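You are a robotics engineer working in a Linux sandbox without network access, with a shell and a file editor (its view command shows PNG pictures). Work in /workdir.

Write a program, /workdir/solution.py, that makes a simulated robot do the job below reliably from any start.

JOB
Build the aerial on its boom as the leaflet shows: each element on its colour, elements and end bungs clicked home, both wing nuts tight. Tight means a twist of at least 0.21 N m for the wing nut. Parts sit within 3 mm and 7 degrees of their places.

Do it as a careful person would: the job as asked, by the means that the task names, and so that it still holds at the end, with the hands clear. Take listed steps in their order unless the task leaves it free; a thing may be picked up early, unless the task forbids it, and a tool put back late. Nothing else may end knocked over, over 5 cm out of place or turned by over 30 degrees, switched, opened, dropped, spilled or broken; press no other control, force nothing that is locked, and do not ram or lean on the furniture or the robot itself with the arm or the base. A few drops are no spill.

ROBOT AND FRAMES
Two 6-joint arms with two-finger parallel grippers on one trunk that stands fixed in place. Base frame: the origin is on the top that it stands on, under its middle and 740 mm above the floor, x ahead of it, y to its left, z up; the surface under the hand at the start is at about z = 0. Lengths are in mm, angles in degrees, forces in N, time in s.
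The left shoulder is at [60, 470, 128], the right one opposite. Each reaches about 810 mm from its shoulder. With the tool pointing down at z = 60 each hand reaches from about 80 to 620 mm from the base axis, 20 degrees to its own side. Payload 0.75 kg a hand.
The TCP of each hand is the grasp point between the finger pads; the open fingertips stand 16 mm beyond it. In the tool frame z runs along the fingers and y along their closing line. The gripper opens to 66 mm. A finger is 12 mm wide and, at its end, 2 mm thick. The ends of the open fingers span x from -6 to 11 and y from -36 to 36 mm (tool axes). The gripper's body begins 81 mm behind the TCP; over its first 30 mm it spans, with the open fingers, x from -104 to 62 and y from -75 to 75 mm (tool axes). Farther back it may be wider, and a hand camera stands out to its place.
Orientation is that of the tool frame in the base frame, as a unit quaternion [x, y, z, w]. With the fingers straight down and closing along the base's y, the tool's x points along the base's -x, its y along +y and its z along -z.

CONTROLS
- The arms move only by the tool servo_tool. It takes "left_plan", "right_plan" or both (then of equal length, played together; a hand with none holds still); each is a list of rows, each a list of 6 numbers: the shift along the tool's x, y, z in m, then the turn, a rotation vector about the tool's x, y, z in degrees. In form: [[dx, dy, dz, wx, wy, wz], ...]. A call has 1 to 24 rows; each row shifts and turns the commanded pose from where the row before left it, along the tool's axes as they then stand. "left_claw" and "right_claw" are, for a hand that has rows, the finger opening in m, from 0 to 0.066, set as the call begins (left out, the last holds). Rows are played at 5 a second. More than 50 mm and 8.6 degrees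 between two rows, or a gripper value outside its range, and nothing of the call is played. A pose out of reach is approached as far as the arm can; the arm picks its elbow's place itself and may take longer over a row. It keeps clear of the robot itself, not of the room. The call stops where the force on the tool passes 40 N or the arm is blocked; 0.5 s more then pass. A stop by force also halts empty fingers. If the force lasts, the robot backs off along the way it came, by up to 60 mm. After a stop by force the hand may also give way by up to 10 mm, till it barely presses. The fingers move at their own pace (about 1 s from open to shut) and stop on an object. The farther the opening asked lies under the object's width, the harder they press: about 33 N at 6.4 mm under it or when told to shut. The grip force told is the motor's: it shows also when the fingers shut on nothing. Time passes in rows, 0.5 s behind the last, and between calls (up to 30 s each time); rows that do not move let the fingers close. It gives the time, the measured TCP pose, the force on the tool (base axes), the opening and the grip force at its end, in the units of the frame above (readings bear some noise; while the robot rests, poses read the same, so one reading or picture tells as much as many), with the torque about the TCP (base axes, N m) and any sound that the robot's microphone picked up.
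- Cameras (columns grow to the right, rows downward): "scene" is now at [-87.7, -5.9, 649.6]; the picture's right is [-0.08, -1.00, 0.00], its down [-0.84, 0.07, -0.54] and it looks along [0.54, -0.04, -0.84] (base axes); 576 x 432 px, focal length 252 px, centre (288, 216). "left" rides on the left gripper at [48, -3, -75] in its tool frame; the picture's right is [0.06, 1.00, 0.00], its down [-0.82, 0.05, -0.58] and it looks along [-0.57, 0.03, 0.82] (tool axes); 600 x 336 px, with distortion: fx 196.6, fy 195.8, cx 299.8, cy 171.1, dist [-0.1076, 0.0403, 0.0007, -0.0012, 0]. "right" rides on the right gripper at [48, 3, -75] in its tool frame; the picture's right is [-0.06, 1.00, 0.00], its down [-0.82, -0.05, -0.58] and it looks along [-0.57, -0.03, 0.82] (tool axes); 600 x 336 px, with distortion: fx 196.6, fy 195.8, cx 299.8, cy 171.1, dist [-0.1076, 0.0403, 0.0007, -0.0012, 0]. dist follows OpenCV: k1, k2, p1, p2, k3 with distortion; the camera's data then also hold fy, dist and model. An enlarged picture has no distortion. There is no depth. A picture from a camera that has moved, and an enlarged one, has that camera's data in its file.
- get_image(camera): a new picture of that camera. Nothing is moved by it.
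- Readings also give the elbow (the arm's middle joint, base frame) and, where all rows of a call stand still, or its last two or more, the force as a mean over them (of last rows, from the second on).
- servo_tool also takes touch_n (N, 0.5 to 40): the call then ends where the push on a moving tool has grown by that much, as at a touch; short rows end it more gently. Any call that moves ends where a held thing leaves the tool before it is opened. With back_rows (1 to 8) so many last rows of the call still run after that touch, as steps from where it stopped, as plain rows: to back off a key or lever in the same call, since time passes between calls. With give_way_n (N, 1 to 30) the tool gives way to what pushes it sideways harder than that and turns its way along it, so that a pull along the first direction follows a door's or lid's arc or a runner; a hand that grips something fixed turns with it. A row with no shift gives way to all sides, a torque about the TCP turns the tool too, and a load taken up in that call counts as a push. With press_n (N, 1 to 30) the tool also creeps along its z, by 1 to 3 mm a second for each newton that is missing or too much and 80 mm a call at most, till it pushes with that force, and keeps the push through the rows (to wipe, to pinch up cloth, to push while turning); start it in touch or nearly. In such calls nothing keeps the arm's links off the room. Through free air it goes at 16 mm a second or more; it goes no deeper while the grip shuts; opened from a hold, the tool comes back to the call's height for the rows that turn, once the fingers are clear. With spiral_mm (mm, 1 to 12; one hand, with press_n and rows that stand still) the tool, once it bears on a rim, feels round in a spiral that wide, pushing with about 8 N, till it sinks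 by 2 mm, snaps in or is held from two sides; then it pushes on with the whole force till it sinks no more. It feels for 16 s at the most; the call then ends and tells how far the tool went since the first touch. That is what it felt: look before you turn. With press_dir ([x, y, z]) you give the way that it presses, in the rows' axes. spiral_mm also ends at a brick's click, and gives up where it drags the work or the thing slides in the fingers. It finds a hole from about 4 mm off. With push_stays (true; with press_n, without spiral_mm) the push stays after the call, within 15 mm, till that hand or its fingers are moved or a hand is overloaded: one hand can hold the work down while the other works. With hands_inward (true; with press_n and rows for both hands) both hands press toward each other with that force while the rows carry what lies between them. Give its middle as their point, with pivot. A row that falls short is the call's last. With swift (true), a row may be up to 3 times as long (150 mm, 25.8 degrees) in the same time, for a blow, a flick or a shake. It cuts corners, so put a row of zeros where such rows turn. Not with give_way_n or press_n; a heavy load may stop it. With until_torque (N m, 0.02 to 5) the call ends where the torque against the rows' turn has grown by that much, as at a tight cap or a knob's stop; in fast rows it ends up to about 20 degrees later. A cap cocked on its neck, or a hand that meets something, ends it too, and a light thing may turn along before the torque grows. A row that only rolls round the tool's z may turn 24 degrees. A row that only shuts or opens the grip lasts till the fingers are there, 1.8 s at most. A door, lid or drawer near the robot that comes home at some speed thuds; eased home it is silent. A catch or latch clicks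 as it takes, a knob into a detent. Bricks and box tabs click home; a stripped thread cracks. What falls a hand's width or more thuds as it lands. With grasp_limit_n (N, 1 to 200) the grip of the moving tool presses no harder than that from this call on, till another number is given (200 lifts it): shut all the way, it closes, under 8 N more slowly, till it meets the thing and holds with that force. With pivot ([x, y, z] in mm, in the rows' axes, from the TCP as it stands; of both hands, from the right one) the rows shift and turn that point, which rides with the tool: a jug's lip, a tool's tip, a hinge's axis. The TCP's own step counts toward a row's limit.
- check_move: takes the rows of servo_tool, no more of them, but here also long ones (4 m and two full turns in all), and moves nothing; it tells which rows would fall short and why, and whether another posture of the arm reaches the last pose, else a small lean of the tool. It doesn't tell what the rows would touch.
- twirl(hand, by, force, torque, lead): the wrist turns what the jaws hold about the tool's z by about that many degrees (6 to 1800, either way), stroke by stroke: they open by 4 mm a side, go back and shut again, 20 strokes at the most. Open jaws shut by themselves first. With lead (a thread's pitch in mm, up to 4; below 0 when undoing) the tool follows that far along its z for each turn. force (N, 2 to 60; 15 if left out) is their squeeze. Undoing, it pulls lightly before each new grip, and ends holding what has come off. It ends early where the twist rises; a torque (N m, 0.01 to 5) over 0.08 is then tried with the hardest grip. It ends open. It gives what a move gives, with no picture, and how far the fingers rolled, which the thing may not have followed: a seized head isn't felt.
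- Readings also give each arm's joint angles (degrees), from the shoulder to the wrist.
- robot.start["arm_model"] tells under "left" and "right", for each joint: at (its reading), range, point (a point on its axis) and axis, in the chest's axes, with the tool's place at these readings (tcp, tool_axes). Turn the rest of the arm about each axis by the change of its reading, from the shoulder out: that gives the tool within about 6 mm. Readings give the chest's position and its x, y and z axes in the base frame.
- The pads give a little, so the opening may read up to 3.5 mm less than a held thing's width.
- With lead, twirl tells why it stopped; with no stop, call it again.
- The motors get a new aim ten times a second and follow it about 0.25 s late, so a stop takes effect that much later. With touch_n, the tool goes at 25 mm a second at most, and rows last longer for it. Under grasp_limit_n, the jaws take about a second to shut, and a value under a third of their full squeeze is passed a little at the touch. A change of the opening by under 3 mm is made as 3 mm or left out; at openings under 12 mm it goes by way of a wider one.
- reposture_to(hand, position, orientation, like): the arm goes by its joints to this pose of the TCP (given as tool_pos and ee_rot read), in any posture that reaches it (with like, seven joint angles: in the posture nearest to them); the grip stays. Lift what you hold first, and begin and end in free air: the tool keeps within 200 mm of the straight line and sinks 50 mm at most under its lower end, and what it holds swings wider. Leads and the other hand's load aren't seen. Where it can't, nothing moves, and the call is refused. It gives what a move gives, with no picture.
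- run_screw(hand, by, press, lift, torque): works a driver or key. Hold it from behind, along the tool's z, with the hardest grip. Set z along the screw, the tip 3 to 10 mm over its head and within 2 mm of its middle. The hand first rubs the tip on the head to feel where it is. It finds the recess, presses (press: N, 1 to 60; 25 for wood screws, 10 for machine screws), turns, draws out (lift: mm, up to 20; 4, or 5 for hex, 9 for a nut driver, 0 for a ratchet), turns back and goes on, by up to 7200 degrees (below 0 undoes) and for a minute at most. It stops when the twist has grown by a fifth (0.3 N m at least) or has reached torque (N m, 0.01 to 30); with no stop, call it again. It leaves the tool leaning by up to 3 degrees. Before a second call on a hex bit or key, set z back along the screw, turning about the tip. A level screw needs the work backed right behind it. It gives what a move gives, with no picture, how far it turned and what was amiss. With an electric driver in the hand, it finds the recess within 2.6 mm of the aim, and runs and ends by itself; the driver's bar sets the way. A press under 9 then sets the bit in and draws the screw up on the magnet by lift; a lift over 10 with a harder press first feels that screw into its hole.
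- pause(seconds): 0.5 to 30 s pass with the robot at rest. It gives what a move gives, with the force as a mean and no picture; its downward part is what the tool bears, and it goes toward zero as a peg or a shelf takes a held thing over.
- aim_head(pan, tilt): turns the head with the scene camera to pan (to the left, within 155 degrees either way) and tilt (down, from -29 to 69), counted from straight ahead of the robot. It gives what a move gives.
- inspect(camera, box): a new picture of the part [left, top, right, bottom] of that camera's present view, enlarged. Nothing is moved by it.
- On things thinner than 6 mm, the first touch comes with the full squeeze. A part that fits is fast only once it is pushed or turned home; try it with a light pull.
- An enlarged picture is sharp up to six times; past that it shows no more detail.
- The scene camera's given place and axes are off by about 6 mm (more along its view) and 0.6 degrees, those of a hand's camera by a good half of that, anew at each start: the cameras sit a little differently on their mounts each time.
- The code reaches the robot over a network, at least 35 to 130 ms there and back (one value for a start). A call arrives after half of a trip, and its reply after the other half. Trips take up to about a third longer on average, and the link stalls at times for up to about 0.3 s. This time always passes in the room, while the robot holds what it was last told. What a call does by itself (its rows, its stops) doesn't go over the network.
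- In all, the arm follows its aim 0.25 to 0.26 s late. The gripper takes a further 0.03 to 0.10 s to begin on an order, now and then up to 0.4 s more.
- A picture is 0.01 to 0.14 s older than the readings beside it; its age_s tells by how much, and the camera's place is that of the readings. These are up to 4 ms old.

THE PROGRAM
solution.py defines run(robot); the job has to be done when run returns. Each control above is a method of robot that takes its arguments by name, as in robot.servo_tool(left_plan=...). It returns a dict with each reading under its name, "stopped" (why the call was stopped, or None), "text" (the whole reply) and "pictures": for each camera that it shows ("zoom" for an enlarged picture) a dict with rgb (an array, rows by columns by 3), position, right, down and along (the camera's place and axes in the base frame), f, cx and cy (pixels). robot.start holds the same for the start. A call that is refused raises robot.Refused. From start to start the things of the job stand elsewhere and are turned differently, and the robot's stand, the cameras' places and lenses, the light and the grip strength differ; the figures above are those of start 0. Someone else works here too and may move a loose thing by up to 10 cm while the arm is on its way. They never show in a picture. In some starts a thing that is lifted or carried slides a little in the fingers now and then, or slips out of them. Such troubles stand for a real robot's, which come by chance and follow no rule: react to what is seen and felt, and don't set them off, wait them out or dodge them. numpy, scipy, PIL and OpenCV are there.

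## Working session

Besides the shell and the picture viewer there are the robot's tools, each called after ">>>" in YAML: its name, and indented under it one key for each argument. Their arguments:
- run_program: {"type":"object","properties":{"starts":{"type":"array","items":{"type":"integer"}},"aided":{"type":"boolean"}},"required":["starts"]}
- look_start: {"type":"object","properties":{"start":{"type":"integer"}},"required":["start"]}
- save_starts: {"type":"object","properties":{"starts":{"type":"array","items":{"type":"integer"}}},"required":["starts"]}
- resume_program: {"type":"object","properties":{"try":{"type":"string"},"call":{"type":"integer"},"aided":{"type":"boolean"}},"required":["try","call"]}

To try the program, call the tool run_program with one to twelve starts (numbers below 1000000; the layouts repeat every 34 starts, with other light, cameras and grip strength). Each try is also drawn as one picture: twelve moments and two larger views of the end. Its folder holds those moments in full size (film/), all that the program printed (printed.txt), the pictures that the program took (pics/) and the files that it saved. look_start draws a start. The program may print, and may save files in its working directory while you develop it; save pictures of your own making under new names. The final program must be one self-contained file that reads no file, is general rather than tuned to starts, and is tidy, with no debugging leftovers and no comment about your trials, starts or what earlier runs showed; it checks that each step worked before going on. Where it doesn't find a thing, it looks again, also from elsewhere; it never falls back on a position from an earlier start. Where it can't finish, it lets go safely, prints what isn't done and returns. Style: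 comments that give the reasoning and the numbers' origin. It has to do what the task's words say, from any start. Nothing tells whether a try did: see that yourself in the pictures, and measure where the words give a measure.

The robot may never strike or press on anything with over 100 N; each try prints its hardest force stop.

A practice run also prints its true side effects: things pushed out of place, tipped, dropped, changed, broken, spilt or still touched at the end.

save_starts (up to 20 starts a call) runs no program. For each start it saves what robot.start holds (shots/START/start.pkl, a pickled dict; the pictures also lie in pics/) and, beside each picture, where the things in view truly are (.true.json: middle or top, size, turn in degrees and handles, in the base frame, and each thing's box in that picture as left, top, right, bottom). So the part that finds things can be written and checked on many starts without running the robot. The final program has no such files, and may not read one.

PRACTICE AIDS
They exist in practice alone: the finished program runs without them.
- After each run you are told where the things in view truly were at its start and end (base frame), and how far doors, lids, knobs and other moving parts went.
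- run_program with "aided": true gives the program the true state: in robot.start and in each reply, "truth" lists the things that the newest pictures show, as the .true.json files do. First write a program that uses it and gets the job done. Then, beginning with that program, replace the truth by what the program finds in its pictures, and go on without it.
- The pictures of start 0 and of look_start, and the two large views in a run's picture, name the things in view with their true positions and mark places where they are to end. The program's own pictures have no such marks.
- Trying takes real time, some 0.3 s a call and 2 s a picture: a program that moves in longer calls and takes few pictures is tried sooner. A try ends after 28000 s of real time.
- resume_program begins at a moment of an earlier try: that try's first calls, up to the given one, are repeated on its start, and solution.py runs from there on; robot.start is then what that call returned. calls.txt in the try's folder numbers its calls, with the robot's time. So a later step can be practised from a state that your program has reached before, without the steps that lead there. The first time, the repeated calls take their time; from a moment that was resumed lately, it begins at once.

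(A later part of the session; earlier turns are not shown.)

```bash
cd /workdir; cat src/60_plan.py
```

```text
# ---------------------------------------------------------------------------------------------
# Planning: keeping clear of things, and the chain of holds that brings a part to its place
# ---------------------------------------------------------------------------------------------

LOOK_BACK = 45.0        # a part is looked at from this far back along the fingers
PLAY = 14.0             # the fingers open this much wider than what they take

# The robot's own feet and the post of its head, from the scene picture.
ROBOT_FEET = Shape([(rod((0, 0, 0), (0, 0, 30), 48), "black"),
                    (rod((0, 0, 0), (-60, 0, 400), 28), "black")]
                   + [(solid, "black") for y in (470, -470) for solid in (
                       rod((60, y, 0), (60, y, 10), 103), rod((60, y, 0), (60, y, 150), 68),
                       box((-150, 60), (y - 60, y + 60), (0, 80)))])
FEET_CLOUD = ROBOT_FEET.cloud(8.0)


def headroom(tool, opening):
    """How far a hand has to be raised from this pose to stay 1 mm above the table."""
    return max(0.0, 1.0 - carry(tool, hand_shape(round(opening)).corners)[:, 2].min())


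class Obstacles:
    """The surfaces of some things and of the robot's feet, from a height up, as points."""

    def __init__(self, things, above=-99.0):
        clouds = [carry(thing.pose, thing.kind.cloud) for thing in things if thing.pose is not None]
        points = np.vstack(clouds + [FEET_CLOUD])
        points = points[points[:, 2] > above]
        self.points, self.tree = points[np.argsort(points[:, 1])], cKDTree(points)

    def room(self, shape, pose, enough):
        """How far a shape is from the nearest of them, as far as `enough`."""
        corners = carry(pose, shape.corners)
        low, high = corners.min(0) - enough, corners.max(0) + enough
        near = self.points[slice(*np.searchsorted(self.points[:, 1], (low[1], high[1])))]
        near = carry(inv(pose), near[((near > low) & (near < high)).all(1)])
        near = near[((near > shape.low - enough) & (near < shape.high + enough)).all(1)]
        return shape.distance(near).min(initial=enough)

    def clear(self, shape, pose, margin, floor=0.0):
        """Whether a shape keeps `margin` from all of them, and stays over the height `floor`."""
        return (carry(pose, shape.corners)[:, 2].min() >= floor
                and self.room(shape, pose, margin + 0.1) >= margin)

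    def arm_clear(self, arm, tool, opening, margin, floor=0.0, strict=True):
        """The same for a hand and its forearm, which is taken as 45 mm in radius."""
        joints = arm.joints_for(tool)
        if strict and leeway(joints) < 0:
            return False
        if not self.clear(hand_shape(round(opening)), tool, margin, floor):
            return False
        elbow = carry(arm.shoulder @ turn(z=joints[0]) @ turn(y=joints[1]), UPPER_ARM)
        wrist = carry(tool, (0, 0, -WRIST_TO_TCP))
        return self.tree.query(np.linspace(wrist, elbow, 8)[:6])[0].min() > 45 + margin

    def can_take(self, arm, tool, hold, margin):
        """Whether the open hand can come in along its fingers to this pose."""
        return all(self.arm_clear(arm, tool @ shift(z=-back), hold.width + PLAY, margin, -3.0)
                   for back in (0, 15, 30, LOOK_BACK))

    def ways_out(self, part, lifting=True):
        """The ways to lift a part, the shortest first: straight up, or first sideways from under
        the boom. Without `lifting` they end on the table, 30 mm clear of everything."""
        def room(motion):
            return self.room(part.shape, motion @ part.pose, 31)

        def step(x=0.0, y=0.0, z=0.0, yaw=0.0):
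            return np.array([x, y, z, 0, 0, yaw])

        # Raised by 8 mm, a rod that lay on the cradle's rail is midway between it and the boom.
        low = max((8, 4), key=lambda z: min(room(shift(z=z)), 3)) if lifting else 2
        margin = min(2, room(shift(z=low)) - 0.5)
        asides = [step(*carry(turn(z=angle), reach * X)[:2], low, yaw) for reach in range(0, 181, 20)
                  for angle in range(0, 360 if reach else 1, 20) for yaw in (0, 30, -30, 60, -60)]
        for aside in sorted(asides, key=lambda step: np.linalg.norm(step * (1, 1, 0, 0, 0, 3))):
            moved = aside[:2].any() or aside[5]
            rise = motions(part, aside, aside + step(z=60 - low)) if lifting else []
            if (all(room(motion) >= (5 if moved else margin) for motion in rise)
                    and (lifting or room(motions(part, aside, aside)[0]) > 30)):
                slide = motions(part, step(z=low), aside)
                if all(room(motion) >= margin for motion in slide):
                    yield [shift(z=low)] + slide + rise

    def way_out(self, arm, tool, opening, ways):
        """The first of these ways on which the arm is clear too, or None."""
        return next((way for way in ways if all(self.arm_clear(arm, motion @ tool, opening, 1, -9)
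                                                for motion in way[::-1])), None)


def motions(part, start, end):
    """The motions, 8 mm or 4 degrees apart, between two steps of a part about its middle."""
    middle = shift(*part.middle)
    count = int(max(np.linalg.norm((end - start)[:3]) / 8, abs(end - start)[5] / 4)) + 1
    return [nudge(middle, step) @ inv(middle) for step in np.linspace(start, end, count + 1)[1:]]


Move = collections.namedtuple("Move", "arm hold taken put")


class Route:
    """Finds the next move of a part: the arm, the hold, the part's pose as that hold sees it,
    and where on the table to put it down again (None if it can be mounted straight away).

    For a part that is put aside, `later` also has what will be in the way when its turn comes."""

    def __init__(self, arms, part, obstacles, margin, later=None):
        self.part, self.obstacles, self.margin, self.later = part, obstacles, margin, later
        self.grips = list(itertools.product(arms, part.kind.holds))
        self.known, self.ways = {}, itertools.islice(obstacles.ways_out(part), 40)

    def lay_out(self, goal):
        """Places to put the part down, well inside the table's edges, the handiest first."""
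        self.around = self.later or self.obstacles
        grid = np.array(list(itertools.product(range(110, 501, 30), range(-500, 401, 30), [10.0])))
        room = self.around.tree.query(grid)[0]
        cost = (np.linalg.norm(grid - self.part.middle, axis=1)
                + 0.5 * np.linalg.norm(grid - goal[:3, 3], axis=1) - 4 * np.minimum(room, 90))
        turned = np.array([turn(z=yaw) @ rest for yaw in range(0, 360, 30)
                           for rest in self.part.kind.rests[:2]])
        spots = [shift(*grid[k, :2]) for k in np.argsort(cost) if room[k] > 35]
        self.places = (np.array(spots)[:, None] @ turned).reshape(-1, 4, 4)

    def reach(self, number):
        """For each place, and each way round of the part, whether this grip is handy there."""
        if number not in self.known:
            arm, hold = self.grips[number]
            tools = self.places[:, None] @ (np.array(self.part.kind.alike) @ hold.tool)
            handy = tools[..., 2, 2] < -0.6
            handy[handy] = leeway(arm.joints_for(tools[handy])) > 10
            self.known[number] = handy
        return self.known[number]

    def pose_for(self, number, k):
        """The part's pose at place k as this grip sees it; None if something is in the way."""
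        arm, hold = self.grips[number]
        for way in np.flatnonzero(self.reach(number)[k]):
            pose = self.places[k] @ self.part.kind.alike[way]
            if self.around.can_take(arm, pose @ hold.tool, hold, self.margin + 4):
                return pose
            self.reach(number)[k, way] = False
        return None

    def meeting(self, number, onward):
        """Where this grip can put the part down for one of the grips `onward` to take it."""
        shape = self.part.shape
        # A tall part has to leave room for what is carried past it, too.
        margin = 45 if shape.high[2] > 40 and self.later else 15
        either = np.any([self.reach(other).any(1) for other in onward], 0)
        for k in np.flatnonzero(self.reach(number).any(1) & either)[:600]:
            if all(self.around.clear(shape, raised(self.places[k], z), margin, -1)
                   for z in (0, 20, 40)):
                pose = self.pose_for(number, k)
                if pose is not None and any(self.pose_for(o, k) is not None for o in onward):
                    return pose
        return None

    def takings(self):
        """The grips that can take the part where it lies, the least strained first."""
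        found = []
        for (number, (arm, hold)), way in itertools.product(enumerate(self.grips),
                                                           self.part.kind.alike):
            tool = self.part.pose @ way @ hold.tool
            lift = headroom(tool, hold.width + PLAY)
            if (tool[2, 2] < -0.6 and lift < 2.5
                    and self.obstacles.can_take(arm, raised(tool, lift), hold, self.margin)):
                ease = min(leeway(arm.joints_for(tool)), 25) - 100 * (hold.use == "free") - 20 * lift
                found.append((-ease, number, self.part.pose @ way))
        return [taking[1:] for taking in sorted(found, key=lambda taking: taking[0])]

    def liftable(self, number, pose):
        arm, hold = self.grips[number]
        self.ways, ways = itertools.tee(self.ways)
        return self.obstacles.way_out(arm, pose @ hold.tool, hold.width, ways) is not None

    def next_move(self, goal, can_mount):
        """Searches back from the grips that can mount the part, one putting-down at a time."""
        takings = self.takings()
        drags = [taking for taking in takings if self.grips[taking[0]][1].use == "drag"]
        takings = [taking for taking in takings if self.grips[taking[0]][1].use != "drag"]
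        onward = [number for number, (arm, hold) in enumerate(self.grips)
                  if hold.use == "mount" and can_mount(arm, inv(hold.tool))]
        for number, pose in takings:
            if number in onward and not self.later and self.liftable(number, pose):
                return Move(*self.grips[number], pose, None)
        self.lay_out(goal)
        reached = set(onward)
        while takings and onward:
            for number, pose in takings:
                put = self.meeting(number, onward)
                if put is not None and self.liftable(number, pose):
                    return Move(*self.grips[number], pose, put)
            onward = [number for number, (_, hold) in enumerate(self.grips)
                      if hold.use in ("mount", "move") and number not in reached
                      and self.meeting(number, onward) is not None]
            reached.update(onward)
        for number, pose in drags if reached and not takings and self.margin < 3 else ():
            arm, hold = self.grips[number]
            way = self.obstacles.way_out(arm, pose @ hold.tool, hold.width,
                                         self.obstacles.ways_out(self.part, lifting=False))
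            if way is not None:
                return Move(arm, hold, pose, way[-1] @ pose)
        return None

    def place_for_held(self, arm):
        """Where the part can be put down as it is held now."""
        onward = [number for number, (_, hold) in enumerate(self.grips)
                  if hold.use in ("mount", "move")]
        self.grips.append((arm, Hold(inv(arm.grip), arm.width, "move")))
        self.lay_out(self.part.pose)
        return self.meeting(len(self.grips) - 1, onward)
```

```bash
cd /workdir; cat src/65_survey.py
```

```text
# ---------------------------------------------------------------------------------------------
# Searching: patches of colour tell where a part may be, its edges whether and how it lies there
# ---------------------------------------------------------------------------------------------

# log(red / green) and log(blue / green), less those of the table. Taken so, they stay within
# 0.1 whatever the light and the camera, except that glare takes them up to 40% toward grey.
HUES = {"table": (0, 0), "grey": (-0.15, 0.17), "yellow": (0.03, -0.85), "orange": (0.39, -0.47),
        "red": (0.87, 0.08), "green": (-0.8, -0.34), "blue": (-0.52, 0.73)}
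HUE_OF = {"brass": "yellow", "steel": "grey", "white": "grey", "black": "grey"}
# What the arms can reach of the table, in patches that each make a picture of 1 mm a pixel.
PATCHES = [box(xs, ys, (0, 20)) for xs in ((-40, 310), (270, 700))
           for ys in ((-740, -300), (-340, 120), (80, 540))]
TABLE_GRID = np.array(list(itertools.product(range(0, 701, 10), range(-620, 461, 10), [0.0])))


def paint_masks(view):
    """For each paint, which pixels have it."""
    logs = np.log(cv2.GaussianBlur(view.rgb.astype(np.float32), (0, 0), 1) + 8)
    tones = np.dstack([logs[..., 0] - logs[..., 1], logs[..., 2] - logs[..., 1], logs.mean(2)])
    columns, rows = view.project(TABLE_GRID[view.shows(TABLE_GRID)]).astype(int).T
    tones -= np.median(tones[rows, columns], 0)
    hues = np.array(list(HUES.values()), np.float32)
    paled = np.vstack([hues[:2], 0.7 * hues[2:] + 0.3 * hues[1]])
    nearest = np.argmin([((tones[..., :2] - hue) ** 2).sum(2) for hue in (*hues, *paled)], 0)
    masks = {hue: nearest % len(hues) == k for k, hue in enumerate(HUES)}
    masks.update({paint: masks[hue] for paint, hue in HUE_OF.items()})
    masks.update(white=masks["grey"] & (tones[..., 2] > 0.1),
                 black=masks["grey"] & (tones[..., 2] < -0.4))
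    return {paint: mask.astype(np.float32) for paint, mask in masks.items()}


def patches_of(views, paint, height=10.0):
    """Places where a paint fills most of a square of 11 mm amid the table, the fullest first."""
    found = []
    for view in views:
        view.masks = view.masks or paint_masks(view)
        side = max(3, round(11 * view.scale(view.on_plane(view.size / 2, height))))
        full = cv2.GaussianBlur(cv2.blur(view.masks[paint], (side, side)), (0, 0), side / 3)
        amid = cv2.blur(view.masks["table"], (7 * side, 7 * side)) > 0.25
        peak = full >= cv2.dilate(full, np.ones((2 * side, 2 * side)))
        rows, columns = np.nonzero(peak & amid & (full > 0.35))
        points = view.on_plane(np.column_stack([columns, rows]), height)
        shown = view.shows(points, border=side)
        found += zip(full[rows, columns][shown], points[shown])
    kept = []
    for _, point in sorted(found, key=lambda patch: -patch[0]):
        within = any(((point > patch.min(0)) & (point < patch.max(0)))[:2].all() for patch in PATCHES)
        if within and all(np.linalg.norm(point - other) > 14 for other in kept):
            kept.append(point)
    return kept


def painted_share(views, part, pose):
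    """How much of the part's main solid, were it at this pose, has the hue it should have.

    None if less than half of it would be in sight."""
    points, paint, samples = carry(pose, part.kind.core), part.shape.paints[0], []
    for view in views:
        view.masks = view.masks or paint_masks(view)
        columns, rows = view.project(points[view.shows(points)]).astype(int).T
        samples.append(view.masks[HUE_OF.get(paint, paint)][rows, columns])
    samples = max(samples, key=len)
    return samples.mean() if len(samples) > len(points) / 2 else None


def recognise(view, part, point, reach=5):
    """Tries a part in every way it can rest, with its main solid where a patch was seen."""
    kind, guesses = part.kind, []
    step = np.clip(np.degrees(7 / kind.shape.radius), 4, 15)      # 7 mm at its ends
    for rest in kind.rests:
        span = 360 / (len(kind.alike) if abs(rest[2, 2]) > 0.9 else 1)
        for yaw in np.arange(0, span, step):
            pose = turn(z=yaw) @ rest
            body = carry(pose, kind.core.mean(0))
            at = view.on_plane(view.project(point), body[2])
            guesses.append(shift(*at - body) @ pose)
    reach += 0.4 * np.ptp(kind.core, axis=0).max()
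    fit = locate([view], part.shape, guesses, reach, kind.resting_spread, keep=8, restarts=0)
    # With its turn known, a second look sorts out the near ties between parallel edges.
    again = locate([view], part.shape, [laid_flat(fit.pose, kind)], 14, kind.resting_spread,
                   restarts=2 * (fit.support > 0.25))
    return best([fit, again])


def laid_flat(pose, kind=None):
    """The nearest pose that rests on the table."""
    rests = [np.eye(4)] if kind is None else [r @ way for r in kind.rests for way in kind.alike]
    rest = max(rests, key=lambda rest: rest[2, :3] @ pose[2, :3])
    about = pose[:3, :3] @ rest[:3, :3].T
    flat = turn(z=np.degrees(np.arctan2(about[1, 0] - about[0, 1], about[0, 0] + about[1, 1]))) @ rest
    middle = np.zeros(3) if kind is None else kind.shape.middle
    return shift(*(carry(pose, middle) - carry(flat, middle))[:2]) @ flat


class Head:
    """The scene camera. `error` is how it sits on its mount, which the boom shows."""

    def __init__(self, robot):
        self.robot, self.error, self.lens = robot, np.eye(4), None

    def aim(self, pan, tilt):
        self.robot.aim_head(pan=pan, tilt=tilt)
        self.lens = self.robot.get_image(camera="scene")["pictures"]["scene"]

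    def picture_of(self, points):
        box = framing(self.lens, View(self.lens).frame @ self.error, points)
        view = View(self.robot.inspect(camera="scene", box=box)["pictures"]["zoom"])
        view.frame = view.frame @ self.error
        view.blockers = [(ROBOT_FEET, np.eye(4), 0.0)]
        return view


def find_boom(head, views, stand):
    """The pose of the boom in its cradle, found by the row of its bands."""
    colours = ("red", "yellow", "green", "blue")
    rows = []
    for points in itertools.product(*(patches_of(views, c, 41.0)[:5] for c in colours)):
        run = points[-1] - points[0]
        pose = shift(*points[0][:2]) @ turn(z=np.degrees(np.arctan2(run[1], run[0])))
        pose = pose @ shift(-BANDS["red"])
        misses = carry(pose, [(BANDS[c], 0, 41) for c in colours]) - points
        rows.append((np.linalg.norm(misses, axis=1).max(), pose))
    miss, pose = min(rows, key=lambda row: row[0], default=(np.inf, None))
    if miss > 15:
        return None
    view = head.picture_of(carry(pose, box(540, 120, (0, 90))))
    # The boom lies anywhere on the table; the camera is off by 6 mm and 0.6 degrees.
    lever = leverage(carry(pose, stand.middle) - view.eye)
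    spread = (lever @ np.diag(np.square((6, 6, 8, .6, .6, .6))) @ lever.T
              + np.diag(np.square((10, 10, 0, 0, 0, 3))))
    guesses = [pose @ shift(70) @ turn(z=yaw) @ shift(-70) for yaw in np.arange(-4, 4.1, 1)]
    fit = locate([view], stand, guesses, 10, spread)
    debug_view(view, [(stand, fit.pose)], 'stand %.2f' % fit.support); print('stand', fit.support, gap(laid_flat(fit.pose), fit.pose)) #DBG
    if fit.support < 0.35:
        return None
    correction = inv(view.frame) @ laid_flat(fit.pose) @ inv(fit.pose) @ view.frame
    head.error = head.error @ correction
    for other in views:
        other.frame = other.frame @ correction
    return laid_flat(fit.pose)


def find_leaflet(head, leaflet):
    """The leaflet is where its front would be white all along its foot, with table round that."""
    view = head.picture_of(box((380, 760), (-450, 350), (0, 280)))
    masks = paint_masks(view)
    poses = np.array([shift(x, y) @ turn(z=yaw) for x in range(440, 761, 10)
                      for y in range(-400, 301, 14) for yaw in range(-30, 31, 3)])
    score = 0
    for paint, inset in (("white", 12), ("table", -12)):
        rim = [(y, inset) for y in range(-195, 196, 30)]
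        rim += [(s * (210 - inset), z) for s in SIDES for z in range(15, 76, 15)]
        rim = np.array([(96 * (z / 265 - 1), y, z, 1) for y, z in rim])
        pixels = view.project((poses[:, :3] @ rim.T).transpose(0, 2, 1))
        columns, rows = np.clip(pixels, 0, view.size - 1).astype(int).T
        score = score + cv2.GaussianBlur(masks[paint], (0, 0), 3)[rows, columns].mean(0) / 2
    pose = poses[np.argmax(score)]
    fit = refine([view], leaflet.shape, pose, pose, (8, 8, 1, .2, .2, 2), (12, 6, 3))
    debug_view(view, [(leaflet.shape, fit.pose)], 'leaflet %.2f' % fit.support); print('leaflet', round(score.max(), 2), round(fit.support, 2), fit.pose[:2, 3], gap(pose, fit.pose)) #DBG
    return laid_flat(fit.pose) if score.max() > 0.7 else None


def search(camera, views, wanted, others):
    """Looks for the `wanted` parts among the patches that `others` don't account for."""
    known = [(thing.shape, thing.pose) for thing in others if thing.pose is not None]
    found = []

    def accounted_for(point):
        return any(shape.hides(carry(inv(pose), [point]), carry(inv(pose), views[0].eye), 4.0)[0]
                   for shape, pose in known)

    def on_table(point, radius):
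        """Whether there is table all round; the clutter beyond its edge has shapes of any kind."""
        round_it = ring(point * (1, 1, 0), UP, radius, 32)
        round_it = round_it[[not accounted_for(other) for other in round_it]]
        view = max(views, key=lambda view: view.shows(round_it).sum())
        columns, rows = view.project(round_it[view.shows(round_it)]).astype(int).T
        return view.masks["table"][rows, columns].sum() >= 0.6 * len(rows)

    # A bit of a large part can look like a small one, and a bung like a wing nut.
    for part in sorted(wanted, key=lambda part: ("nut" in part.name, -part.shape.radius)):
        likeliest, top_score = None, 0.36       # true fits score over 0.45, chance ones under 0.3
        for point in patches_of(views, part.shape.paints[0]):
            if (accounted_for(point) or part.shape.radius < 40 and not on_table(point, 36)
                    or any(np.linalg.norm(point - other) < 20 for other in part.mirages)):
                continue
            size = 2 * min(part.shape.radius + 15, 110)
            view = camera.picture_of(point + box(size, size, (-10, part.shape.high[2])))
            view.blockers += [(shape, pose, 1.5) for shape, pose in known]
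            fit = recognise(view, part, point)
            score = fit.support * (painted_share([view], part, fit.pose) or 0)
            debug_view(view, [(part.shape, fit.pose)], '%s %.2f %.2f' % (part.name, fit.support, score)); print('  search', part.name, point[:2].round(), round(fit.support, 2), round(score, 2)) #DBG
            if score > top_score:
                likeliest, top_score = fit.pose, score
            if score > 0.55:
                break
        if likeliest is not None:
            part.pose = laid_flat(likeliest, part.kind)
            pixel = views[0].project(carry(likeliest, part.shape.middle))
            part.pose = shift(*views[0].on_plane(pixel, part.middle[2]) - part.middle) @ part.pose
            known.append((part.shape, likeliest))
            found.append(part)
    return found
```

```bash
cd /workdir; cat src/70_bench.py
```

```text
# ---------------------------------------------------------------------------------------------
# The bench: what lies where, and how a hand looks at, takes and carries it
# ---------------------------------------------------------------------------------------------

SEEN = 0.38             # a hand's pictures bear out over 0.45 of a part's edges where it is


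def leverage(offset):
    """Turns a small step of a body at one point into its step at a point `offset` from there."""
    lever = np.eye(6)
    lever[:3, 3:] = -np.radians(np.cross(np.eye(3), offset))
    return lever


def local_spread(pose, deviations):
    """Six deviations along and about a pose's own axes, as a covariance in base axes."""
    axes = np.kron(np.eye(2), pose[:3, :3])
    return axes @ np.diag(np.square(deviations)) @ axes.T


def locate_held(view, part, pose):
    """The fingers centre and square a part, but it may slide or swing between them, and a wing
    nut may rock and spin too. The wider search is made only if the narrower one leaves doubt."""
    tips, rock = view.tool @ shift(*FINGERTIPS - 5 * Z), max(1.5, part.kind.roll / 2)
    spread = local_spread(view.tool, (3, 1, 3, rock, 4, rock))
    fit = refine([view], part.shape, pose, pose, spread, (20, 10, 5, 3))
    slight = [angle * Y for angle in (0, 6, -6, 12, -12, 20, -20)]
    wide = [angle * Y for angle in range(-80, 81, 10)]
    if part.kind.roll:
        slight += [12 * X, -12 * X] + [angle * Z for angle in (12, -12, 24, -24)]
        wide += itertools.product((-12, 0, 12), (-20, 0, 20), (-45, -30, -15, 15, 30, 45))
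    for swings, reach in ((slight, 9), (wide, 22)):
        other = locate([view], part.shape, [tips @ turn(*swing) @ inv(tips) @ pose
                                            for swing in swings], (1.5, reach), spread, keep=6)
        if beats(other, fit, 0.05 + apart(pose, other.pose)[1] / 300):
            fit = other
        distance, angle = apart(pose, fit.pose)
        if fit.support > 0.6 and distance < 3 and angle < 4:
            break
    return fit


class Bench:
    def __init__(self, robot):
        self.robot, self.things = robot, all_things()
        self.arms, self.head = [Arm(robot, side) for side in ("left", "right")], Head(robot)
        self.parts = [thing for thing in self.things.values() if thing.home]
        self.boom, self.cradle = self.things["boom"], self.things["cradle"]
        self.stand = joined([(self.boom.shape, np.eye(4)), (self.cradle.shape, np.eye(4))])

    def obstacles(self, *but, **options):
        but += tuple(arm.held for arm in self.arms)
        return Obstacles([thing for thing in self.things.values() if thing not in but], **options)

    def other(self, arm):
        return self.arms[arm is self.arms[0]]

    # --- moving about ---

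    def way_to(self, arm, goal, margins=(18, 10, 4), opening=0):
        """Joint angles that go up, over and down to `goal`, no higher than they must: what slips
        then falls less. Near the leaflet, the turning is done nearer to the robot."""
        obstacles, start = self.obstacles(), arm.pose
        opening = max(arm.opening, opening)

        def over(pose, height):
            """The pose at a height, drawn toward the shoulder if it is out of reach there."""
            inward = (arm.shoulder - pose)[:3, 3] * (1, 1, 0)
            for share in np.arange(0, 0.3, 0.02):
                via = raised(shift(*share * inward) @ pose, max(0, height - pose[2, 3]))
                if leeway(arm.joints_for(via)) > -2:
                    break
            return via

        def free(path, margin):
            if leeway(np.array(path)).min() < -4:
                return False
            halfway = [(a + b) / 2 for a, b in zip(path, path[1:])]
            for tool in map(arm.pose_at, path + halfway):
                if not (obstacles.arm_clear(arm, tool, opening, margin, margin, strict=False)
                        and (arm.held is None
                             or obstacles.clear(arm.held.shape, tool @ arm.grip, margin, margin))):
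                    return False
            return True

        for margin, back, height in itertools.product(margins, (0, 70, 140), range(60, 341, 35)):
            stops = [over(pose, height) for pose in (start, shift(-back) @ start,
                                                     shift(-back) @ goal, goal)]
            ends = arm.joints_for(np.array(stops))
            if np.isfinite(ends).all():
                across = [ends[0]] + [joints for a, b in zip(ends, ends[1:]) if (a != b).any()
                                      for joints in arm.sweep(a, b)]
                rise, fall = arm.line(start, stops[0]), arm.line(stops[-1], goal)
                if free(across, margin) and free(rise[1:] + [ends[0]], 0.5) and free(fall, 0.5):
                    return rise + across[1:] + fall
        return None

    def travel(self, arm, goal, **options):
        path = self.way_to(arm, goal, opening=options.get("opening", 0))
        if path is None:
            raise Trouble("no clear way for the %s hand" % arm.side)
        arm.run_path(path, **options)

    def park(self, arm):
        """Out of the other arm's way and of the scene camera's view."""
        parked = shift(250, 470 * arm.sign, 300) @ DOWN
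        if apart(arm.pose, parked)[0] > 40:
            self.travel(arm, parked)

    def call_on(self, arm):
        self.park(self.other(arm))
        arm.note(self.robot.pause(seconds=0.5))

    # --- looking with a hand ---

    def hide_behind(self, view, arm, *but):
        """Tells a view what may stand in front of the things it is to find."""
        view.blockers = [(Shape(finger_solids(arm.opening)), view.tool, 1.5)]
        for thing in self.things.values():
            pose = view.tool @ arm.grip if thing is arm.held else thing.pose
            if thing not in but and pose is not None:
                distance = thing.shape.distance(carry(inv(pose), [view.eye, view.tool[:3, 3]]))
                if distance.min() < 150:
                    view.blockers.append((thing.shape, pose, 1.5 if thing.seat is None else 0.5))

    def calibrate(self, arm):
        """Finds the arm's errors from views of the boom, which stays the frame of reference.

        One wrist joint is usually off by 3 to 5 degrees and the shoulder by up to 10 mm; once
        these are known, the readings hold to about 1 mm and 0.3 degrees."""
        stiffness = np.diag(1 / np.square([1, 1, 1, 3, 3, 3, 9, 9, 4, .4, .4, .1, 1, 1, 1, .3, .3, .3]))
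        stand = self.stand

        def rates(joints):
            pose = arm.pose_at(joints)
            return np.array([gap(pose, arm.pose_at(joints, arm.errors + 0.01 * step)) / 0.01
                             for step in np.eye(18)]).T

        def measure(view, search):
            """The tool's true pose as this view tells it, and the weight of that."""
            view.tool = arm.pose_at(view.joints)
            view.frame = view.tool @ arm.mount
            self.hide_behind(view, arm, self.boom, self.cradle)
            about = shift(*view.tool[:3, 3])
            if search:
                fit = locate([view], stand, [about @ turn(z=yaw) @ inv(about) @ self.boom.pose
                                             for yaw in np.arange(-6, 6.1, 1.5)],
                             20, (10, 10, 10, 3, 3, 3))
            else:
                fit = refine([view], stand, self.boom.pose, self.boom.pose, (4, 4, 4, 1, 1, 1))
            if not search: debug_view(view, [(stand, fit.pose)], 'calib %.2f' % fit.support) #DBG
            lever = leverage(carry(fit.pose, stand.middle) - about[:3, 3])
            scatter = np.linalg.inv(lever.T @ fit.weight @ lever + 1e-6 * np.eye(6))
            weight = np.linalg.inv(scatter + np.diag([.4, .4, .4, .15, .15, .15]) ** 2)
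            return view.joints, self.boom.pose @ inv(fit.pose) @ view.tool, weight * (fit.support > 0.4)

        def solve(sightings):
            for round_ in range(6):
                normal, pull = stiffness.copy(), -stiffness @ arm.errors
                for joints, tool, weight in sightings:
                    miss, rate = gap(arm.pose_at(joints), tool), rates(joints)
                    weight = weight / (1 + (round_ > 0) * miss @ weight @ miss / 15)
                    normal += rate.T @ weight @ rate
                    pull += rate.T @ weight @ miss
                arm.errors = arm.errors + np.linalg.solve(normal, pull)

        self.call_on(arm)
        obstacles, stations = self.obstacles(), []
        for x, yaw, lean in itertools.product(range(-220, 221, 55), range(0, 360, 45), (0, 35, -35)):
            tool = self.boom.pose @ shift(x, 0, BOOM_TOP) @ turn(z=yaw) @ DOWN @ turn(y=lean)
            tool = tool @ shift(-15, 0, -85)
            joints = arm.joints_for(tool)
            if leeway(joints) > 8 and obstacles.arm_clear(arm, tool, 66, 25, 70):
                stations.append((tool, rates(joints) / np.array([[1, 1, 1, .3, .3, .3]]).T))
        known, views, sightings = stiffness.copy(), [], []
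        for count in range(7):
            # Each next station is the one that tells most about what is still unknown.
            stations.sort(key=lambda s: -np.linalg.slogdet(known + s[1].T @ s[1])[1])
            for tool, rate in stations:
                path = self.way_to(arm, tool, margins=(22,))
                if path is not None:
                    break
            else:
                raise Trouble("the %s hand can't get over the boom" % arm.side)
            known += rate.T @ rate
            arm.run_path(path)
            if count == 0:
                arm.calibrate_mount()
            views.append(arm.picture([130, 10, 470, 200]))
            sightings.append(measure(views[-1], True))
            solve(sightings)
        sightings = [measure(view, False) for view in views]
        solve(sightings)
        print('calib', arm.side, arm.errors, [gap(arm.pose_at(j), t).round(1) for j, t, w in sightings], [bool(w.any()) for j,t,w in sightings]) #DBG
        if sum(weight.any() for _, _, weight in sightings) < 4:
            raise Trouble("the %s hand can't make out the boom" % arm.side)

    def spot(self, arm, part, reach=12.0):
        """Finds a part on the table in this hand's picture and keeps its pose; False if it can't."""
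        low, high = np.maximum(part.shape.low, -45), np.minimum(part.shape.high, 90)
        view = arm.picture_of(carry(part.pose, box(*zip(low - reach, high + reach))))
        self.hide_behind(view, arm, part)
        fit = locate([view], part.shape, [part.pose], reach, part.kind.resting_spread)
        if fit.support < 0.6:
            other = recognise(view, part, carry(part.pose, part.kind.core.mean(0)), reach)
            fit = other if beats(other, fit, 0.2) else fit
        debug_view(view, [(part.shape, fit.pose)], 'spot %s %.2f' % (part.name, fit.support)); print('  spot', part.name, round(fit.support, 2), gap(part.pose, part.kind.nearest(fit.pose, part.pose))) #DBG
        if fit.support > SEEN:
            part.pose = part.kind.nearest(fit.pose, part.pose)
        return fit.support > SEEN

    def check_grip(self, arm):
        """Finds the held part in the fingers; False if it can't be made out."""
        part = arm.held
        if arm.empty:
            raise Trouble("the %s has slipped out" % part.name)
        view = arm.picture_of(carry(arm.pose, box(70, 70, (-25, 45))))
        self.hide_behind(view, arm, part)
        fit = locate_held(view, part, view.tool @ arm.grip)
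        debug_view(view, [(part.shape, fit.pose)], 'grip %s %.2f' % (part.name, fit.support)); print('  grip', part.name, round(fit.support, 2), gap(arm.grip, inv(view.tool) @ fit.pose), arm.opening) #DBG
        if fit.support > SEEN:
            arm.grip = inv(view.tool) @ fit.pose
        return fit.support > SEEN

    # --- taking and putting down ---

    def take(self, move, part):
        arm, hold = move.arm, move.hold
        part.pose, way = move.taken, hold.tool
        self.call_on(arm)
        self.travel(arm, part.pose @ way @ shift(z=-LOOK_BACK), opening=hold.width + PLAY)
        for back in (20, 0):
            if not self.spot(arm, part, 18 if back else 4):
                part.mirages.append(part.middle)
                part.pose = None
                raise Trouble("the %s is not where it was" % part.name)
            moved, turned = apart(move.taken, part.pose)
            if moved > 25 or turned > 12 + part.kind.roll:
                raise Trouble("the %s lies otherwise than it seemed" % part.name)
            goal = raised(part.pose @ way, headroom(part.pose @ way, arm.opening)) @ shift(z=-back)
            arm.move(goal, 8.0)
            arm.settle(goal, 1.5 if back else 0.8, 3.0 if back else 1.0)
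        arm.open_to(hold.width - 3 if hold.use == "drag" else 0)
        print('  closed', arm.opening, hold.width, gap(goal, arm.pose)) #DBG
        if not hold.width - 5 < arm.opening < hold.width + 3:
            arm.open_to(hold.width + PLAY)
            arm.move(arm.pose @ shift(z=-LOOK_BACK))
            raise Trouble("the fingers missed the %s" % part.name)
        tool, obstacles = arm.pose, self.obstacles(part)
        arm.held, arm.grip, arm.width, part.mirages = part, inv(way), arm.opening, []
        ways = obstacles.ways_out(part, hold.use != "drag")
        way = obstacles.way_out(arm, tool, hold.width, itertools.islice(ways, 40))
        if way is None:
            self.let_go(arm)
            raise Trouble("the %s is hemmed in" % part.name)
        arm.run_path([arm.joints_for(motion @ tool) for motion in way])
        if hold.use == "drag":
            self.let_go(arm)
        else:
            self.check_grip(arm)

    def let_go(self, arm, back=LOOK_BACK):
        part, arm.held = arm.held, None
        part.pose = arm.pose @ arm.grip
        arm.open_to(arm.opening + 10)
        arm.move(arm.pose @ shift(z=-back), 10.0)

    def put_down(self, arm, place):
        part = arm.held
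        self.travel(arm, raised(place, 45) @ inv(arm.grip))
        self.check_grip(arm)
        tool = place @ inv(arm.grip)
        tool = raised(tool, max(1.0, headroom(tool, arm.opening + 10)))
        arm.move(tool, 8.0)
        arm.settle(tool, 2.0, 1.2, strict=False)
        self.let_go(arm)
        part.pose = place
        self.spot(arm, part)
```

```bash
cd /workdir; cat src/80_fit.py src/85_nuts.py
```

```text
# ---------------------------------------------------------------------------------------------
# Fitting the parts to the boom, which lies loose in its cradle and slides along it at 1 N
# ---------------------------------------------------------------------------------------------

# Places tried for a hole that has 0.8 mm of play on its stud, in three rounds.
PECKS = [[0 * Z, *ring(0 * Z, UP, 1.2, 6)], [0 * Z, *ring(0 * Z, UP, 1.6, 8)], ring(0 * Z, UP, 2.6, 12)]
PUSHES = (4, 10, 15, 20, 24, 27, 30)        # N; push fits go home at 5 to about 25


class Fitter(Bench):

    def slide_boom(self, way):
        self.boom.pose = self.boom.pose @ shift(x=way)
        for part in self.parts:
            if part.seat is not None:
                part.pose = self.boom.pose @ part.seat

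    def see_boom(self, arm, point, reach=8):
        """The boom's pose as this hand sees it round a point of it, true to 0.3 mm there.

        The mounted parts hide much of it, so they help to find it; but as some of them have
        play, the last fit is of the boom alone."""
        guess = self.boom.pose
        view = arm.picture_of(carry(guess, point + box(70 + 2 * reach, 50, (-20, 10))))
        near = [part for part in self.parts
                if part.seat is not None and abs(part.seat[0, 3] - point[0]) < 120]

        def fit_from(shape, start, deviations, reaches):
            lever = leverage(guess[:3, :3] @ (shape.middle - point))
            spread = lever @ local_spread(guess, deviations) @ lever.T
            return refine([view], shape, start, start, spread, reaches)

        self.hide_behind(view, arm, self.boom, *near)
        aerial = joined([(self.boom.shape, np.eye(4))] + [(part.shape, part.seat) for part in near])
        fit = best(fit_from(aerial, guess @ shift(x, y), (3, 3, 1, .5, .4, .5), (12, 6, 3))
                   for x in range(-reach, reach + 1, 2) for y in (-1.5, 1.5))
        print('  aerial', round(fit.support, 2), carry(inv(guess) @ fit.pose, point) - point, gap(guess, fit.pose)[3:]) #DBG
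        if fit.support < SEEN:
            raise Trouble("the boom can't be made out")
        view.blockers += [(part.shape, fit.pose @ part.seat, 0.5) for part in near]
        fit = fit_from(self.boom.shape, fit.pose, (.7, .7, .5, .3, .3, .3), (4, 3))
        debug_view(view, [(self.boom.shape, fit.pose)], 'boom %.2f' % fit.support); print('  boom', round(fit.support, 2), carry(inv(guess) @ fit.pose, point) - point, gap(guess, fit.pose)[3:]) #DBG
        self.slide_boom((carry(inv(guess) @ fit.pose, point) - point)[0])
        return fit.pose

    def stations(self, part, seat, grip):
        """The tool's poses on the last of the way to a seat. A peg or stud is sighted from 32 mm
        to one side, where the part does not hide it and the camera looks nearly straight down."""
        tool = self.boom.pose @ seat @ inv(grip)
        if part.home.tip is None:
            inward = self.boom.pose[:3, :3] @ seat[:3, 2]
            return [shift(*-22 * inward + 6 * Z) @ tool, tool]
        over = raised(tool, part.home.tip + 9 - seat[2, 3])
        return [shift(*tool[:3, :2] @ (-32, 8) * (1, 1, 0)) @ over, over, tool]

    def seat_for(self, arm, part, grip, things):
        """The seat that this arm reaches most easily with this grip among `things`, or None."""
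        things = [thing for thing in things if thing not in (part, self.boom, self.cradle)]
        tall = Obstacles(things, above=62)      # the fingers work over all that is lower
        loose = Obstacles([thing for thing in things if thing.seat is None])
        width, easiest, most = abs(carry(grip, part.shape.solids[0])[:, 1]).max() * 2, None, 3
        for seat in part.home.seats:
            tools = self.stations(part, seat, grip)
            ease = min(leeway(arm.joints_for(np.array(tools))).min(), 30)
            if ease > most and tools[0][2, 2] < -0.85 and all(
                    tall.arm_clear(arm, tool, width + 10, 4) and loose.clear(part.shape, tool @ grip, 6)
                    for tool in tools):
                easiest, most = seat, ease
        if easiest is not None and part.home.tip is None:
            return easiest if self.boom_hold(self.other(arm), easiest[0, 3], things) else None
        return easiest

    def sight(self, arm, seat):
        """Carries the held part over its peg or stud; gives the seat's pose in the base frame."""
        part = arm.held
        self.approach(arm, seat)
        place = self.see_boom(arm, np.array([seat[0, 3], 0, part.home.tip])) @ seat
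        arm.move(raised(place, part.home.tip + 9 - seat[2, 3]) @ inv(arm.grip), 8.0)
        return place

    def approach(self, arm, seat):
        """Brings the held part to the first station, and sees that it still sits as it should."""
        part, station = arm.held, self.stations(arm.held, seat, arm.grip)[0]
        if apart(arm.pose, station)[0] < 45:
            arm.move(station, 8.0)
        else:
            self.travel(arm, station)
        if not self.check_grip(arm) or apart(station, self.stations(part, seat, arm.grip)[0])[1] > 20:
            raise Trouble("the %s has swung round in the fingers" % part.name)

    @staticmethod
    def short_of(arm, place):
        """How far the held part still has to go down."""
        return (arm.pose @ arm.grip)[2, 3] - place[2, 3]

    def clip_on(self, arm, seat, _):
        """An element's legs meet the boom 9 mm over its seat and its peg 4 mm over it."""
        place = self.sight(arm, seat)
        tool = place @ inv(arm.grip)
        arm.move(raised(tool, 12), 4.0)
        arm.settle(raised(tool, 12), 0.5, 1.2)
        arm.move(tool, 2.0)
        for force in PUSHES:
            if arm.clicked or arm.reply["stopped"] or force > 4 and self.short_of(arm, place) > 7:
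                break
            arm.push(tool, -force * Z)
            print('  push', force, gap(tool, arm.pose), arm.force, arm.clicked) #DBG
        ease(arm)
        arm.relieve()
        return arm.clicked

    def peck(self, arm, place, entry, offsets):
        """Lowers the held part from just over its stud's tip, which it meets `entry` above its
        place, till it has gone 4 mm past that. Gives the place at which it did, or None."""
        for tried in (shift(*offset) @ place for offset in offsets):
            tool = tried @ inv(arm.grip)
            arm.move(raised(tool, entry + 3), 4.0)
            arm.settle(raised(tool, entry + 3), 0.45, 1.2)
            arm.move(raised(tool, entry - 7), 2.0)
            print('  peck', (tried - place)[:2, 3], gap(tool, arm.pose), 'past entry', round(entry - gap(tool, arm.pose)[2], 1), arm.force) #DBG
            if self.short_of(arm, place) > entry - 4 and arm.force[2] < 10:
                arm.push(raised(tool, entry - 7), -3 * Z)       # only the joints may have stuck
                ease(arm)
                print('   push', gap(tool, arm.pose), arm.force) #DBG
            if self.short_of(arm, place) < entry - 4:
                return tried
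            arm.relieve()
        return None

    def slip_on(self, arm, seat, attempt):
        """Lowers a part over a stud, and presses it down with 4 N."""
        entry = arm.held.home.tip - arm.held.home.roof - seat[2, 3]
        place = self.peck(arm, self.sight(arm, seat), entry, PECKS[attempt])
        grip = arm.grip
        # The hand also sinks where the part has only given way in the fingers.
        if place is None or not self.check_grip(arm) or np.any(np.array(apart(grip, arm.grip)) > (3, 8)):
            return False
        # From here the stud guides the part, so the hand goes straight down from where it is.
        tool = place @ inv(grip)
        while self.short_of(arm, place) > 4 and arm.force[2] < 15:
            arm.move(raised(tool, max(0, self.short_of(arm, place) - 14)), 3.0)
            print('  down', gap(tool, arm.pose), arm.force) #DBG
        arm.relieve()
        arm.push(tool, -4 * Z)
        print('  push', gap(tool, arm.pose), arm.force) #DBG
        down = self.short_of(arm, place) < 3
        ease(arm)
        return down

    def boom_hold(self, arm, busy, things):
        """A hold on the boom from above, well away from the other hand's work at x = `busy`."""
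        obstacles = Obstacles([thing for thing in things if thing not in (self.boom, self.cradle)])
        choice = [hold for x in (120, 150, 95, 30, 0, 180, -30)
                  for hold in holds((-np.sign(busy) * x, 0, 33), Y, -Z, 15, leans=(15, -15))]
        for hold in sorted(choice, key=lambda hold: hold.use == "free"):
            tool = self.boom.pose @ hold.tool
            if leeway(arm.joints_for(tool)) > 8 and obstacles.can_take(arm, tool, hold, 6):
                return hold
        return None

    def hold_boom(self, arm, busy):
        hold = self.boom_hold(arm, busy, [thing for thing in self.things.values()
                                          if thing is not self.other(arm).held])
        if hold is None:
            raise Trouble("the %s hand can't get at the boom" % arm.side)
        self.travel(arm, self.boom.pose @ hold.tool @ shift(z=-30), opening=15 + PLAY)
        tool = self.see_boom(arm, carry(hold.tool, FINGERTIPS) + 12 * Z) @ hold.tool
        arm.move(tool, 8.0)
        arm.settle(tool, 0.5, 1.5)
        arm.open_to(0)
        if not 10 < arm.opening < 18:
            raise Trouble("the %s hand missed the boom" % arm.side)

    def plug_in(self, arm, seat, _):
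        """The helper holds the boom against the push. The spigot is 10 mm long."""
        helper, inward = self.other(arm), self.boom.pose[:3, :3] @ seat[:3, 2]
        end = np.array([np.sign(seat[0, 3]) * BOOM_END, 0, BOOM_AXIS])
        self.approach(arm, seat)
        self.hold_boom(helper, end[0])
        arm.note(helper.reply)
        for back in (20, 13):
            tool = self.see_boom(arm, end, 8 if back > 15 else 0) @ seat @ inv(arm.grip)
            arm.move(shift(*-back * inward) @ tool, 4.0)
            arm.settle(shift(*-back * inward) @ tool, 0.5, 0.6)
        arm.move(shift(*-5 * inward) @ tool, 1.5)
        print('  in', gap(tool, arm.pose)) #DBG
        helper.note(arm.reply)
        brace = helper.pose
        for force in PUSHES:
            entered = (gap(arm.pose, tool) + gap(brace, helper.pose))[:3] @ inward < 8.5
            if arm.clicked or arm.reply["stopped"] or force > 15 and not entered:
                break
            strain({arm: arm.aim_for(tool, force * inward),
                    helper: helper.aim_for(brace, -force * inward - 2 * Z)})
            print('  push', force, gap(tool, arm.pose), gap(brace, helper.pose), arm.force, helper.force, arm.clicked) #DBG
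        ease(arm, helper)
        arm.relieve()
        helper.note(arm.reply)
        self.slide_boom(gap(brace, helper.pose)[:3] @ self.boom.pose[:3, 0])
        if not arm.clicked:
            arm.move(shift(*-20 * inward) @ tool, 4.0)
        helper.open_to(15 + PLAY)
        helper.move(helper.pose @ shift(z=-LOOK_BACK), 10.0)
        arm.note(helper.reply)
        return arm.clicked

    def mount(self, arm):
        part = arm.held
        seat = self.seat_for(arm, part, arm.grip, self.things.values())
        if seat is None:
            raise Trouble("the %s can't be mounted as it is held" % part.name)
        fitting = (self.plug_in if part.home.tip is None else
                   self.clip_on if "element" in part.name else self.slip_on)
        arm.clicked = False
        for attempt in range(len(PECKS)):
            if fitting(arm, seat, attempt):
                self.let_go(arm, 30)
                return self.check_seat(arm, part, seat)
            self.lift_off(arm)
        raise Trouble("the %s does not go home" % part.name)

    def lift_off(self, arm):
        """Draws the held part straight up off any peg or stud."""
        arm.relieve()
        part, pose = arm.held, inv(self.boom.pose) @ arm.pose @ arm.grip
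        if part.home.tip is not None and abs(pose[1, 3]) < 30 and pose[2, 3] < part.home.tip + 5:
            arm.move(raised(arm.pose, part.home.tip + 10 - pose[2, 3]), 4.0)

    def check_seat(self, arm, part, seat):
        """Sees the part and the boom from the same place, so that the arm's errors drop out."""
        part.seat = seat
        self.slide_boom(0)
        boom = self.see_boom(arm, np.array([np.clip(seat[0, 3], -BOOM_END, BOOM_END), 0, BOOM_TOP]), 4)
        view = arm.picture_of(carry(boom @ seat, box(80, 80, (-5, 25))))
        self.hide_behind(view, arm, part)
        fit = locate([view], part.shape, [boom @ seat], 8, (3, 3, 3, 2, 2, 4))
        debug_view(view, [(part.shape, fit.pose)], 'seat %.2f' % fit.support); print('  seat', part.name, round(fit.support, 2), gap(seat, inv(boom) @ fit.pose)) #DBG
        distance, angle = apart(boom @ seat, fit.pose)
        # What has clicked is home, and a wing nut sits askew till it is turned.
        if not arm.clicked and "nut" not in part.name and (fit.support < SEEN or distance > 3 or angle > 7):
            part.seat, part.pose = None, None
            if fit.support > SEEN:
                self.take_back(arm, part, fit.pose)
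            raise Trouble("the %s is not in its place" % part.name)

    def take_back(self, arm, part, pose):
        """Takes a part again, in the grip that has just let it go."""
        tool = pose @ inv(arm.grip)
        arm.move(tool, 6.0)
        arm.settle(tool, 0.8, 1.0)
        arm.open_to(0)
        arm.held, part.pose = part, pose


# ---------------------------------------------------------------------------------------------
# Wing nuts: the fingertips, one each side of the boss, push the wings round like a fork
# ---------------------------------------------------------------------------------------------

FORK = 19.0             # the opening: 2.7 mm clear of the boss on each side
STROKE = 160.0          # the wrist rolls from this far one way to as far the other
# The twist grows by 0.009 N m a degree once the nut is down. The reading holds 0.03 N m of the
# wrist's friction and 0.04 of noise, so twice the 0.21 that is asked leaves no doubt.
SNUG, TIGHT = 0.12, 0.42


class Fork:
    """A hand that rolls about the axis of its last joint, round a nut on its stud. The other
    joints stay at rest meanwhile, so their friction holds the hand in place.

    Beside the reflector's upright there is no room for that unless the hand leans away."""

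    def __init__(self, arm, nut, lean):
        self.arm, self.nut, self.axis = arm, nut, turn(*lean) @ DOWN
        # The lowest corner of a fingertip, 13.6 mm out, stays 2.5 mm over the nut's foot.
        self.depth = 11 - 2.5 - 13.6 * np.sin(np.radians(np.linalg.norm(lean))) - FINGERTIPS[2]
        self.axis = self.axis @ turn(z=-arm.joints_for(self.pose(0))[5])

    def pose(self, roll, back=0.0):
        """`roll` is the wrist's angle. The hand's axis crosses the nut's at the wings' middle."""
        return (shift(*carry(self.nut.pose, 11 * Z)) @ self.axis @ turn(z=roll)
                @ shift(z=self.depth - back) @ nudge(np.eye(4), self.arm.errors[12:]))

    def fits(self, obstacles):
        return all(obstacles.arm_clear(self.arm, self.pose(roll, back), FORK + 5, 2)
                   for roll in np.linspace(-STROKE, STROKE, 17) for back in (0, 25))

    def entry(self):
        """The first roll at which the fingers come down between the wings."""
        wings = (inv(self.pose(0)) @ self.nut.pose)[:2, 0]
        return (np.degrees(np.arctan2(wings[1], wings[0])) + STROKE) % 180 - STROKE

    def roll_to(self, end, step, **options):
        """Gives why it was stopped, if it was."""
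        angle = end - self.arm.joints[5]
        count = int(abs(angle) / step) + 1
        stopped = self.arm.play([STILL[:5] + [float(angle / count)]] * count + [STILL], **options)
        if stopped and "force" in stopped:
            raise Trouble(stopped)
        return stopped or ""

    def twist(self):
        reply = self.arm.note(self.arm.robot.pause(seconds=0.5))
        return abs(self.arm.pose[:3, 2] @ reply[self.arm.side + "_torque"])

    def squeeze_tight(self):
        """A loose fork rides up over the wings at 0.3 N m; shut on the boss it does not. The
        middle of the fingers goes on the nut's axis now, so that both wings bear alike."""
        arm = self.arm
        arm.open_to(0)
        while arm.joints[5] < STROKE:
            before = arm.joints[5]
            arm.move(self.pose(before + 6) @ shift(-FINGERTIPS[0]), 2.0)
            print('   twist', arm.joints[5].round(), round(self.twist(), 2), arm.opening, arm.force, gap(self.pose(arm.joints[5]) @ shift(-2.3), arm.pose)) #DBG
            if self.twist() > TIGHT and self.twist() > TIGHT - 0.03:
                return True
            if arm.joints[5] < before + 1:
                break
        return False

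    def withdraw(self):
        """Comes off the wings first, lest they lift the boom by their friction."""
        self.roll_to(self.arm.joints[5] - 20, 10.0)
        self.arm.move(self.pose(self.arm.joints[5], 25), 8.0)


class Screwer(Fitter):

    def fork_for(self, nut):
        """The most upright fork that has room, by the nearer arm if it can."""
        obstacles = self.obstacles(nut, self.boom, above=nut.pose[2, 3] + 4)
        arms = sorted(self.arms, key=lambda arm: apart(arm.shoulder, nut.pose)[0])
        for lean, arm, bearing in itertools.product((0, 12, 16, 20, 25), arms, (0, 30, -30, 180)):
            about = (self.boom.pose @ turn(z=bearing))[:3, 1]
            fork = Fork(arm, nut, -lean * about)
            if np.isfinite(fork.axis).all() and fork.fits(obstacles):
                print('  fork', arm.side, lean, bearing) #DBG
                return fork
        raise Trouble("no hand has room to turn the %s" % nut.name)

    def see_nut(self, arm, nut):
        """A nut on its stud shows how its wings stand, and where the boom has slid to."""
        view = arm.picture_of(carry(nut.pose, box(56, 56, (-5, 25))))
        self.hide_behind(view, arm, nut, self.boom)
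        fit = locate([view], nut.shape, [nut.pose @ turn(z=yaw) for yaw in range(0, 180, 12)], 8,
                     (3, 3, 2, 0.5, 0.5, 8), keep=6)
        debug_view(view, [(nut.shape, fit.pose)], 'nut %.2f' % fit.support); print('  nut %.2f' % fit.support, carry(inv(self.boom.pose), fit.pose[:3, 3]), 'yaw %.0f' % np.degrees(np.arctan2(fit.pose[1, 0], fit.pose[0, 0]))) #DBG
        if fit.support < 0.3:
            raise Trouble("the %s is not to be seen on its stud" % nut.name)
        self.slide_boom((inv(self.boom.pose) @ fit.pose)[0, 3] - nut.seat[0, 3])
        nut.pose = fit.pose

    def tighten(self, nut):
        """Half a turn a stroke; a nut has about six turns to go."""
        fork = self.fork_for(nut)
        arm = fork.arm
        self.call_on(arm)
        self.travel(arm, fork.pose(0, 45), opening=FORK + 4)
        arm.move(fork.pose(0, 25), 8.0)
        for _ in range(26):
            self.see_nut(arm, nut)
            entry = fork.entry()
            fork.roll_to(entry, 23.0, opening=FORK)
            for back in (18, 0):
                arm.move(fork.pose(entry, back), 6.0)
                arm.settle(fork.pose(entry, back), 1.0, 1.2 + back / 10)
            snug = "torque" in fork.roll_to(STROKE, 8.0, until_torque=SNUG)
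            print('  stroke', round(entry), arm.joints[5].round(), snug, gap(fork.pose(arm.joints[5]), arm.pose)) #DBG
            tight = snug and fork.squeeze_tight()
            if snug:
                arm.open_to(FORK + 4)
            fork.withdraw()
            if tight:
                return self.see_nut(arm, nut)
        raise Trouble("the %s does not come tight" % nut.name)
```

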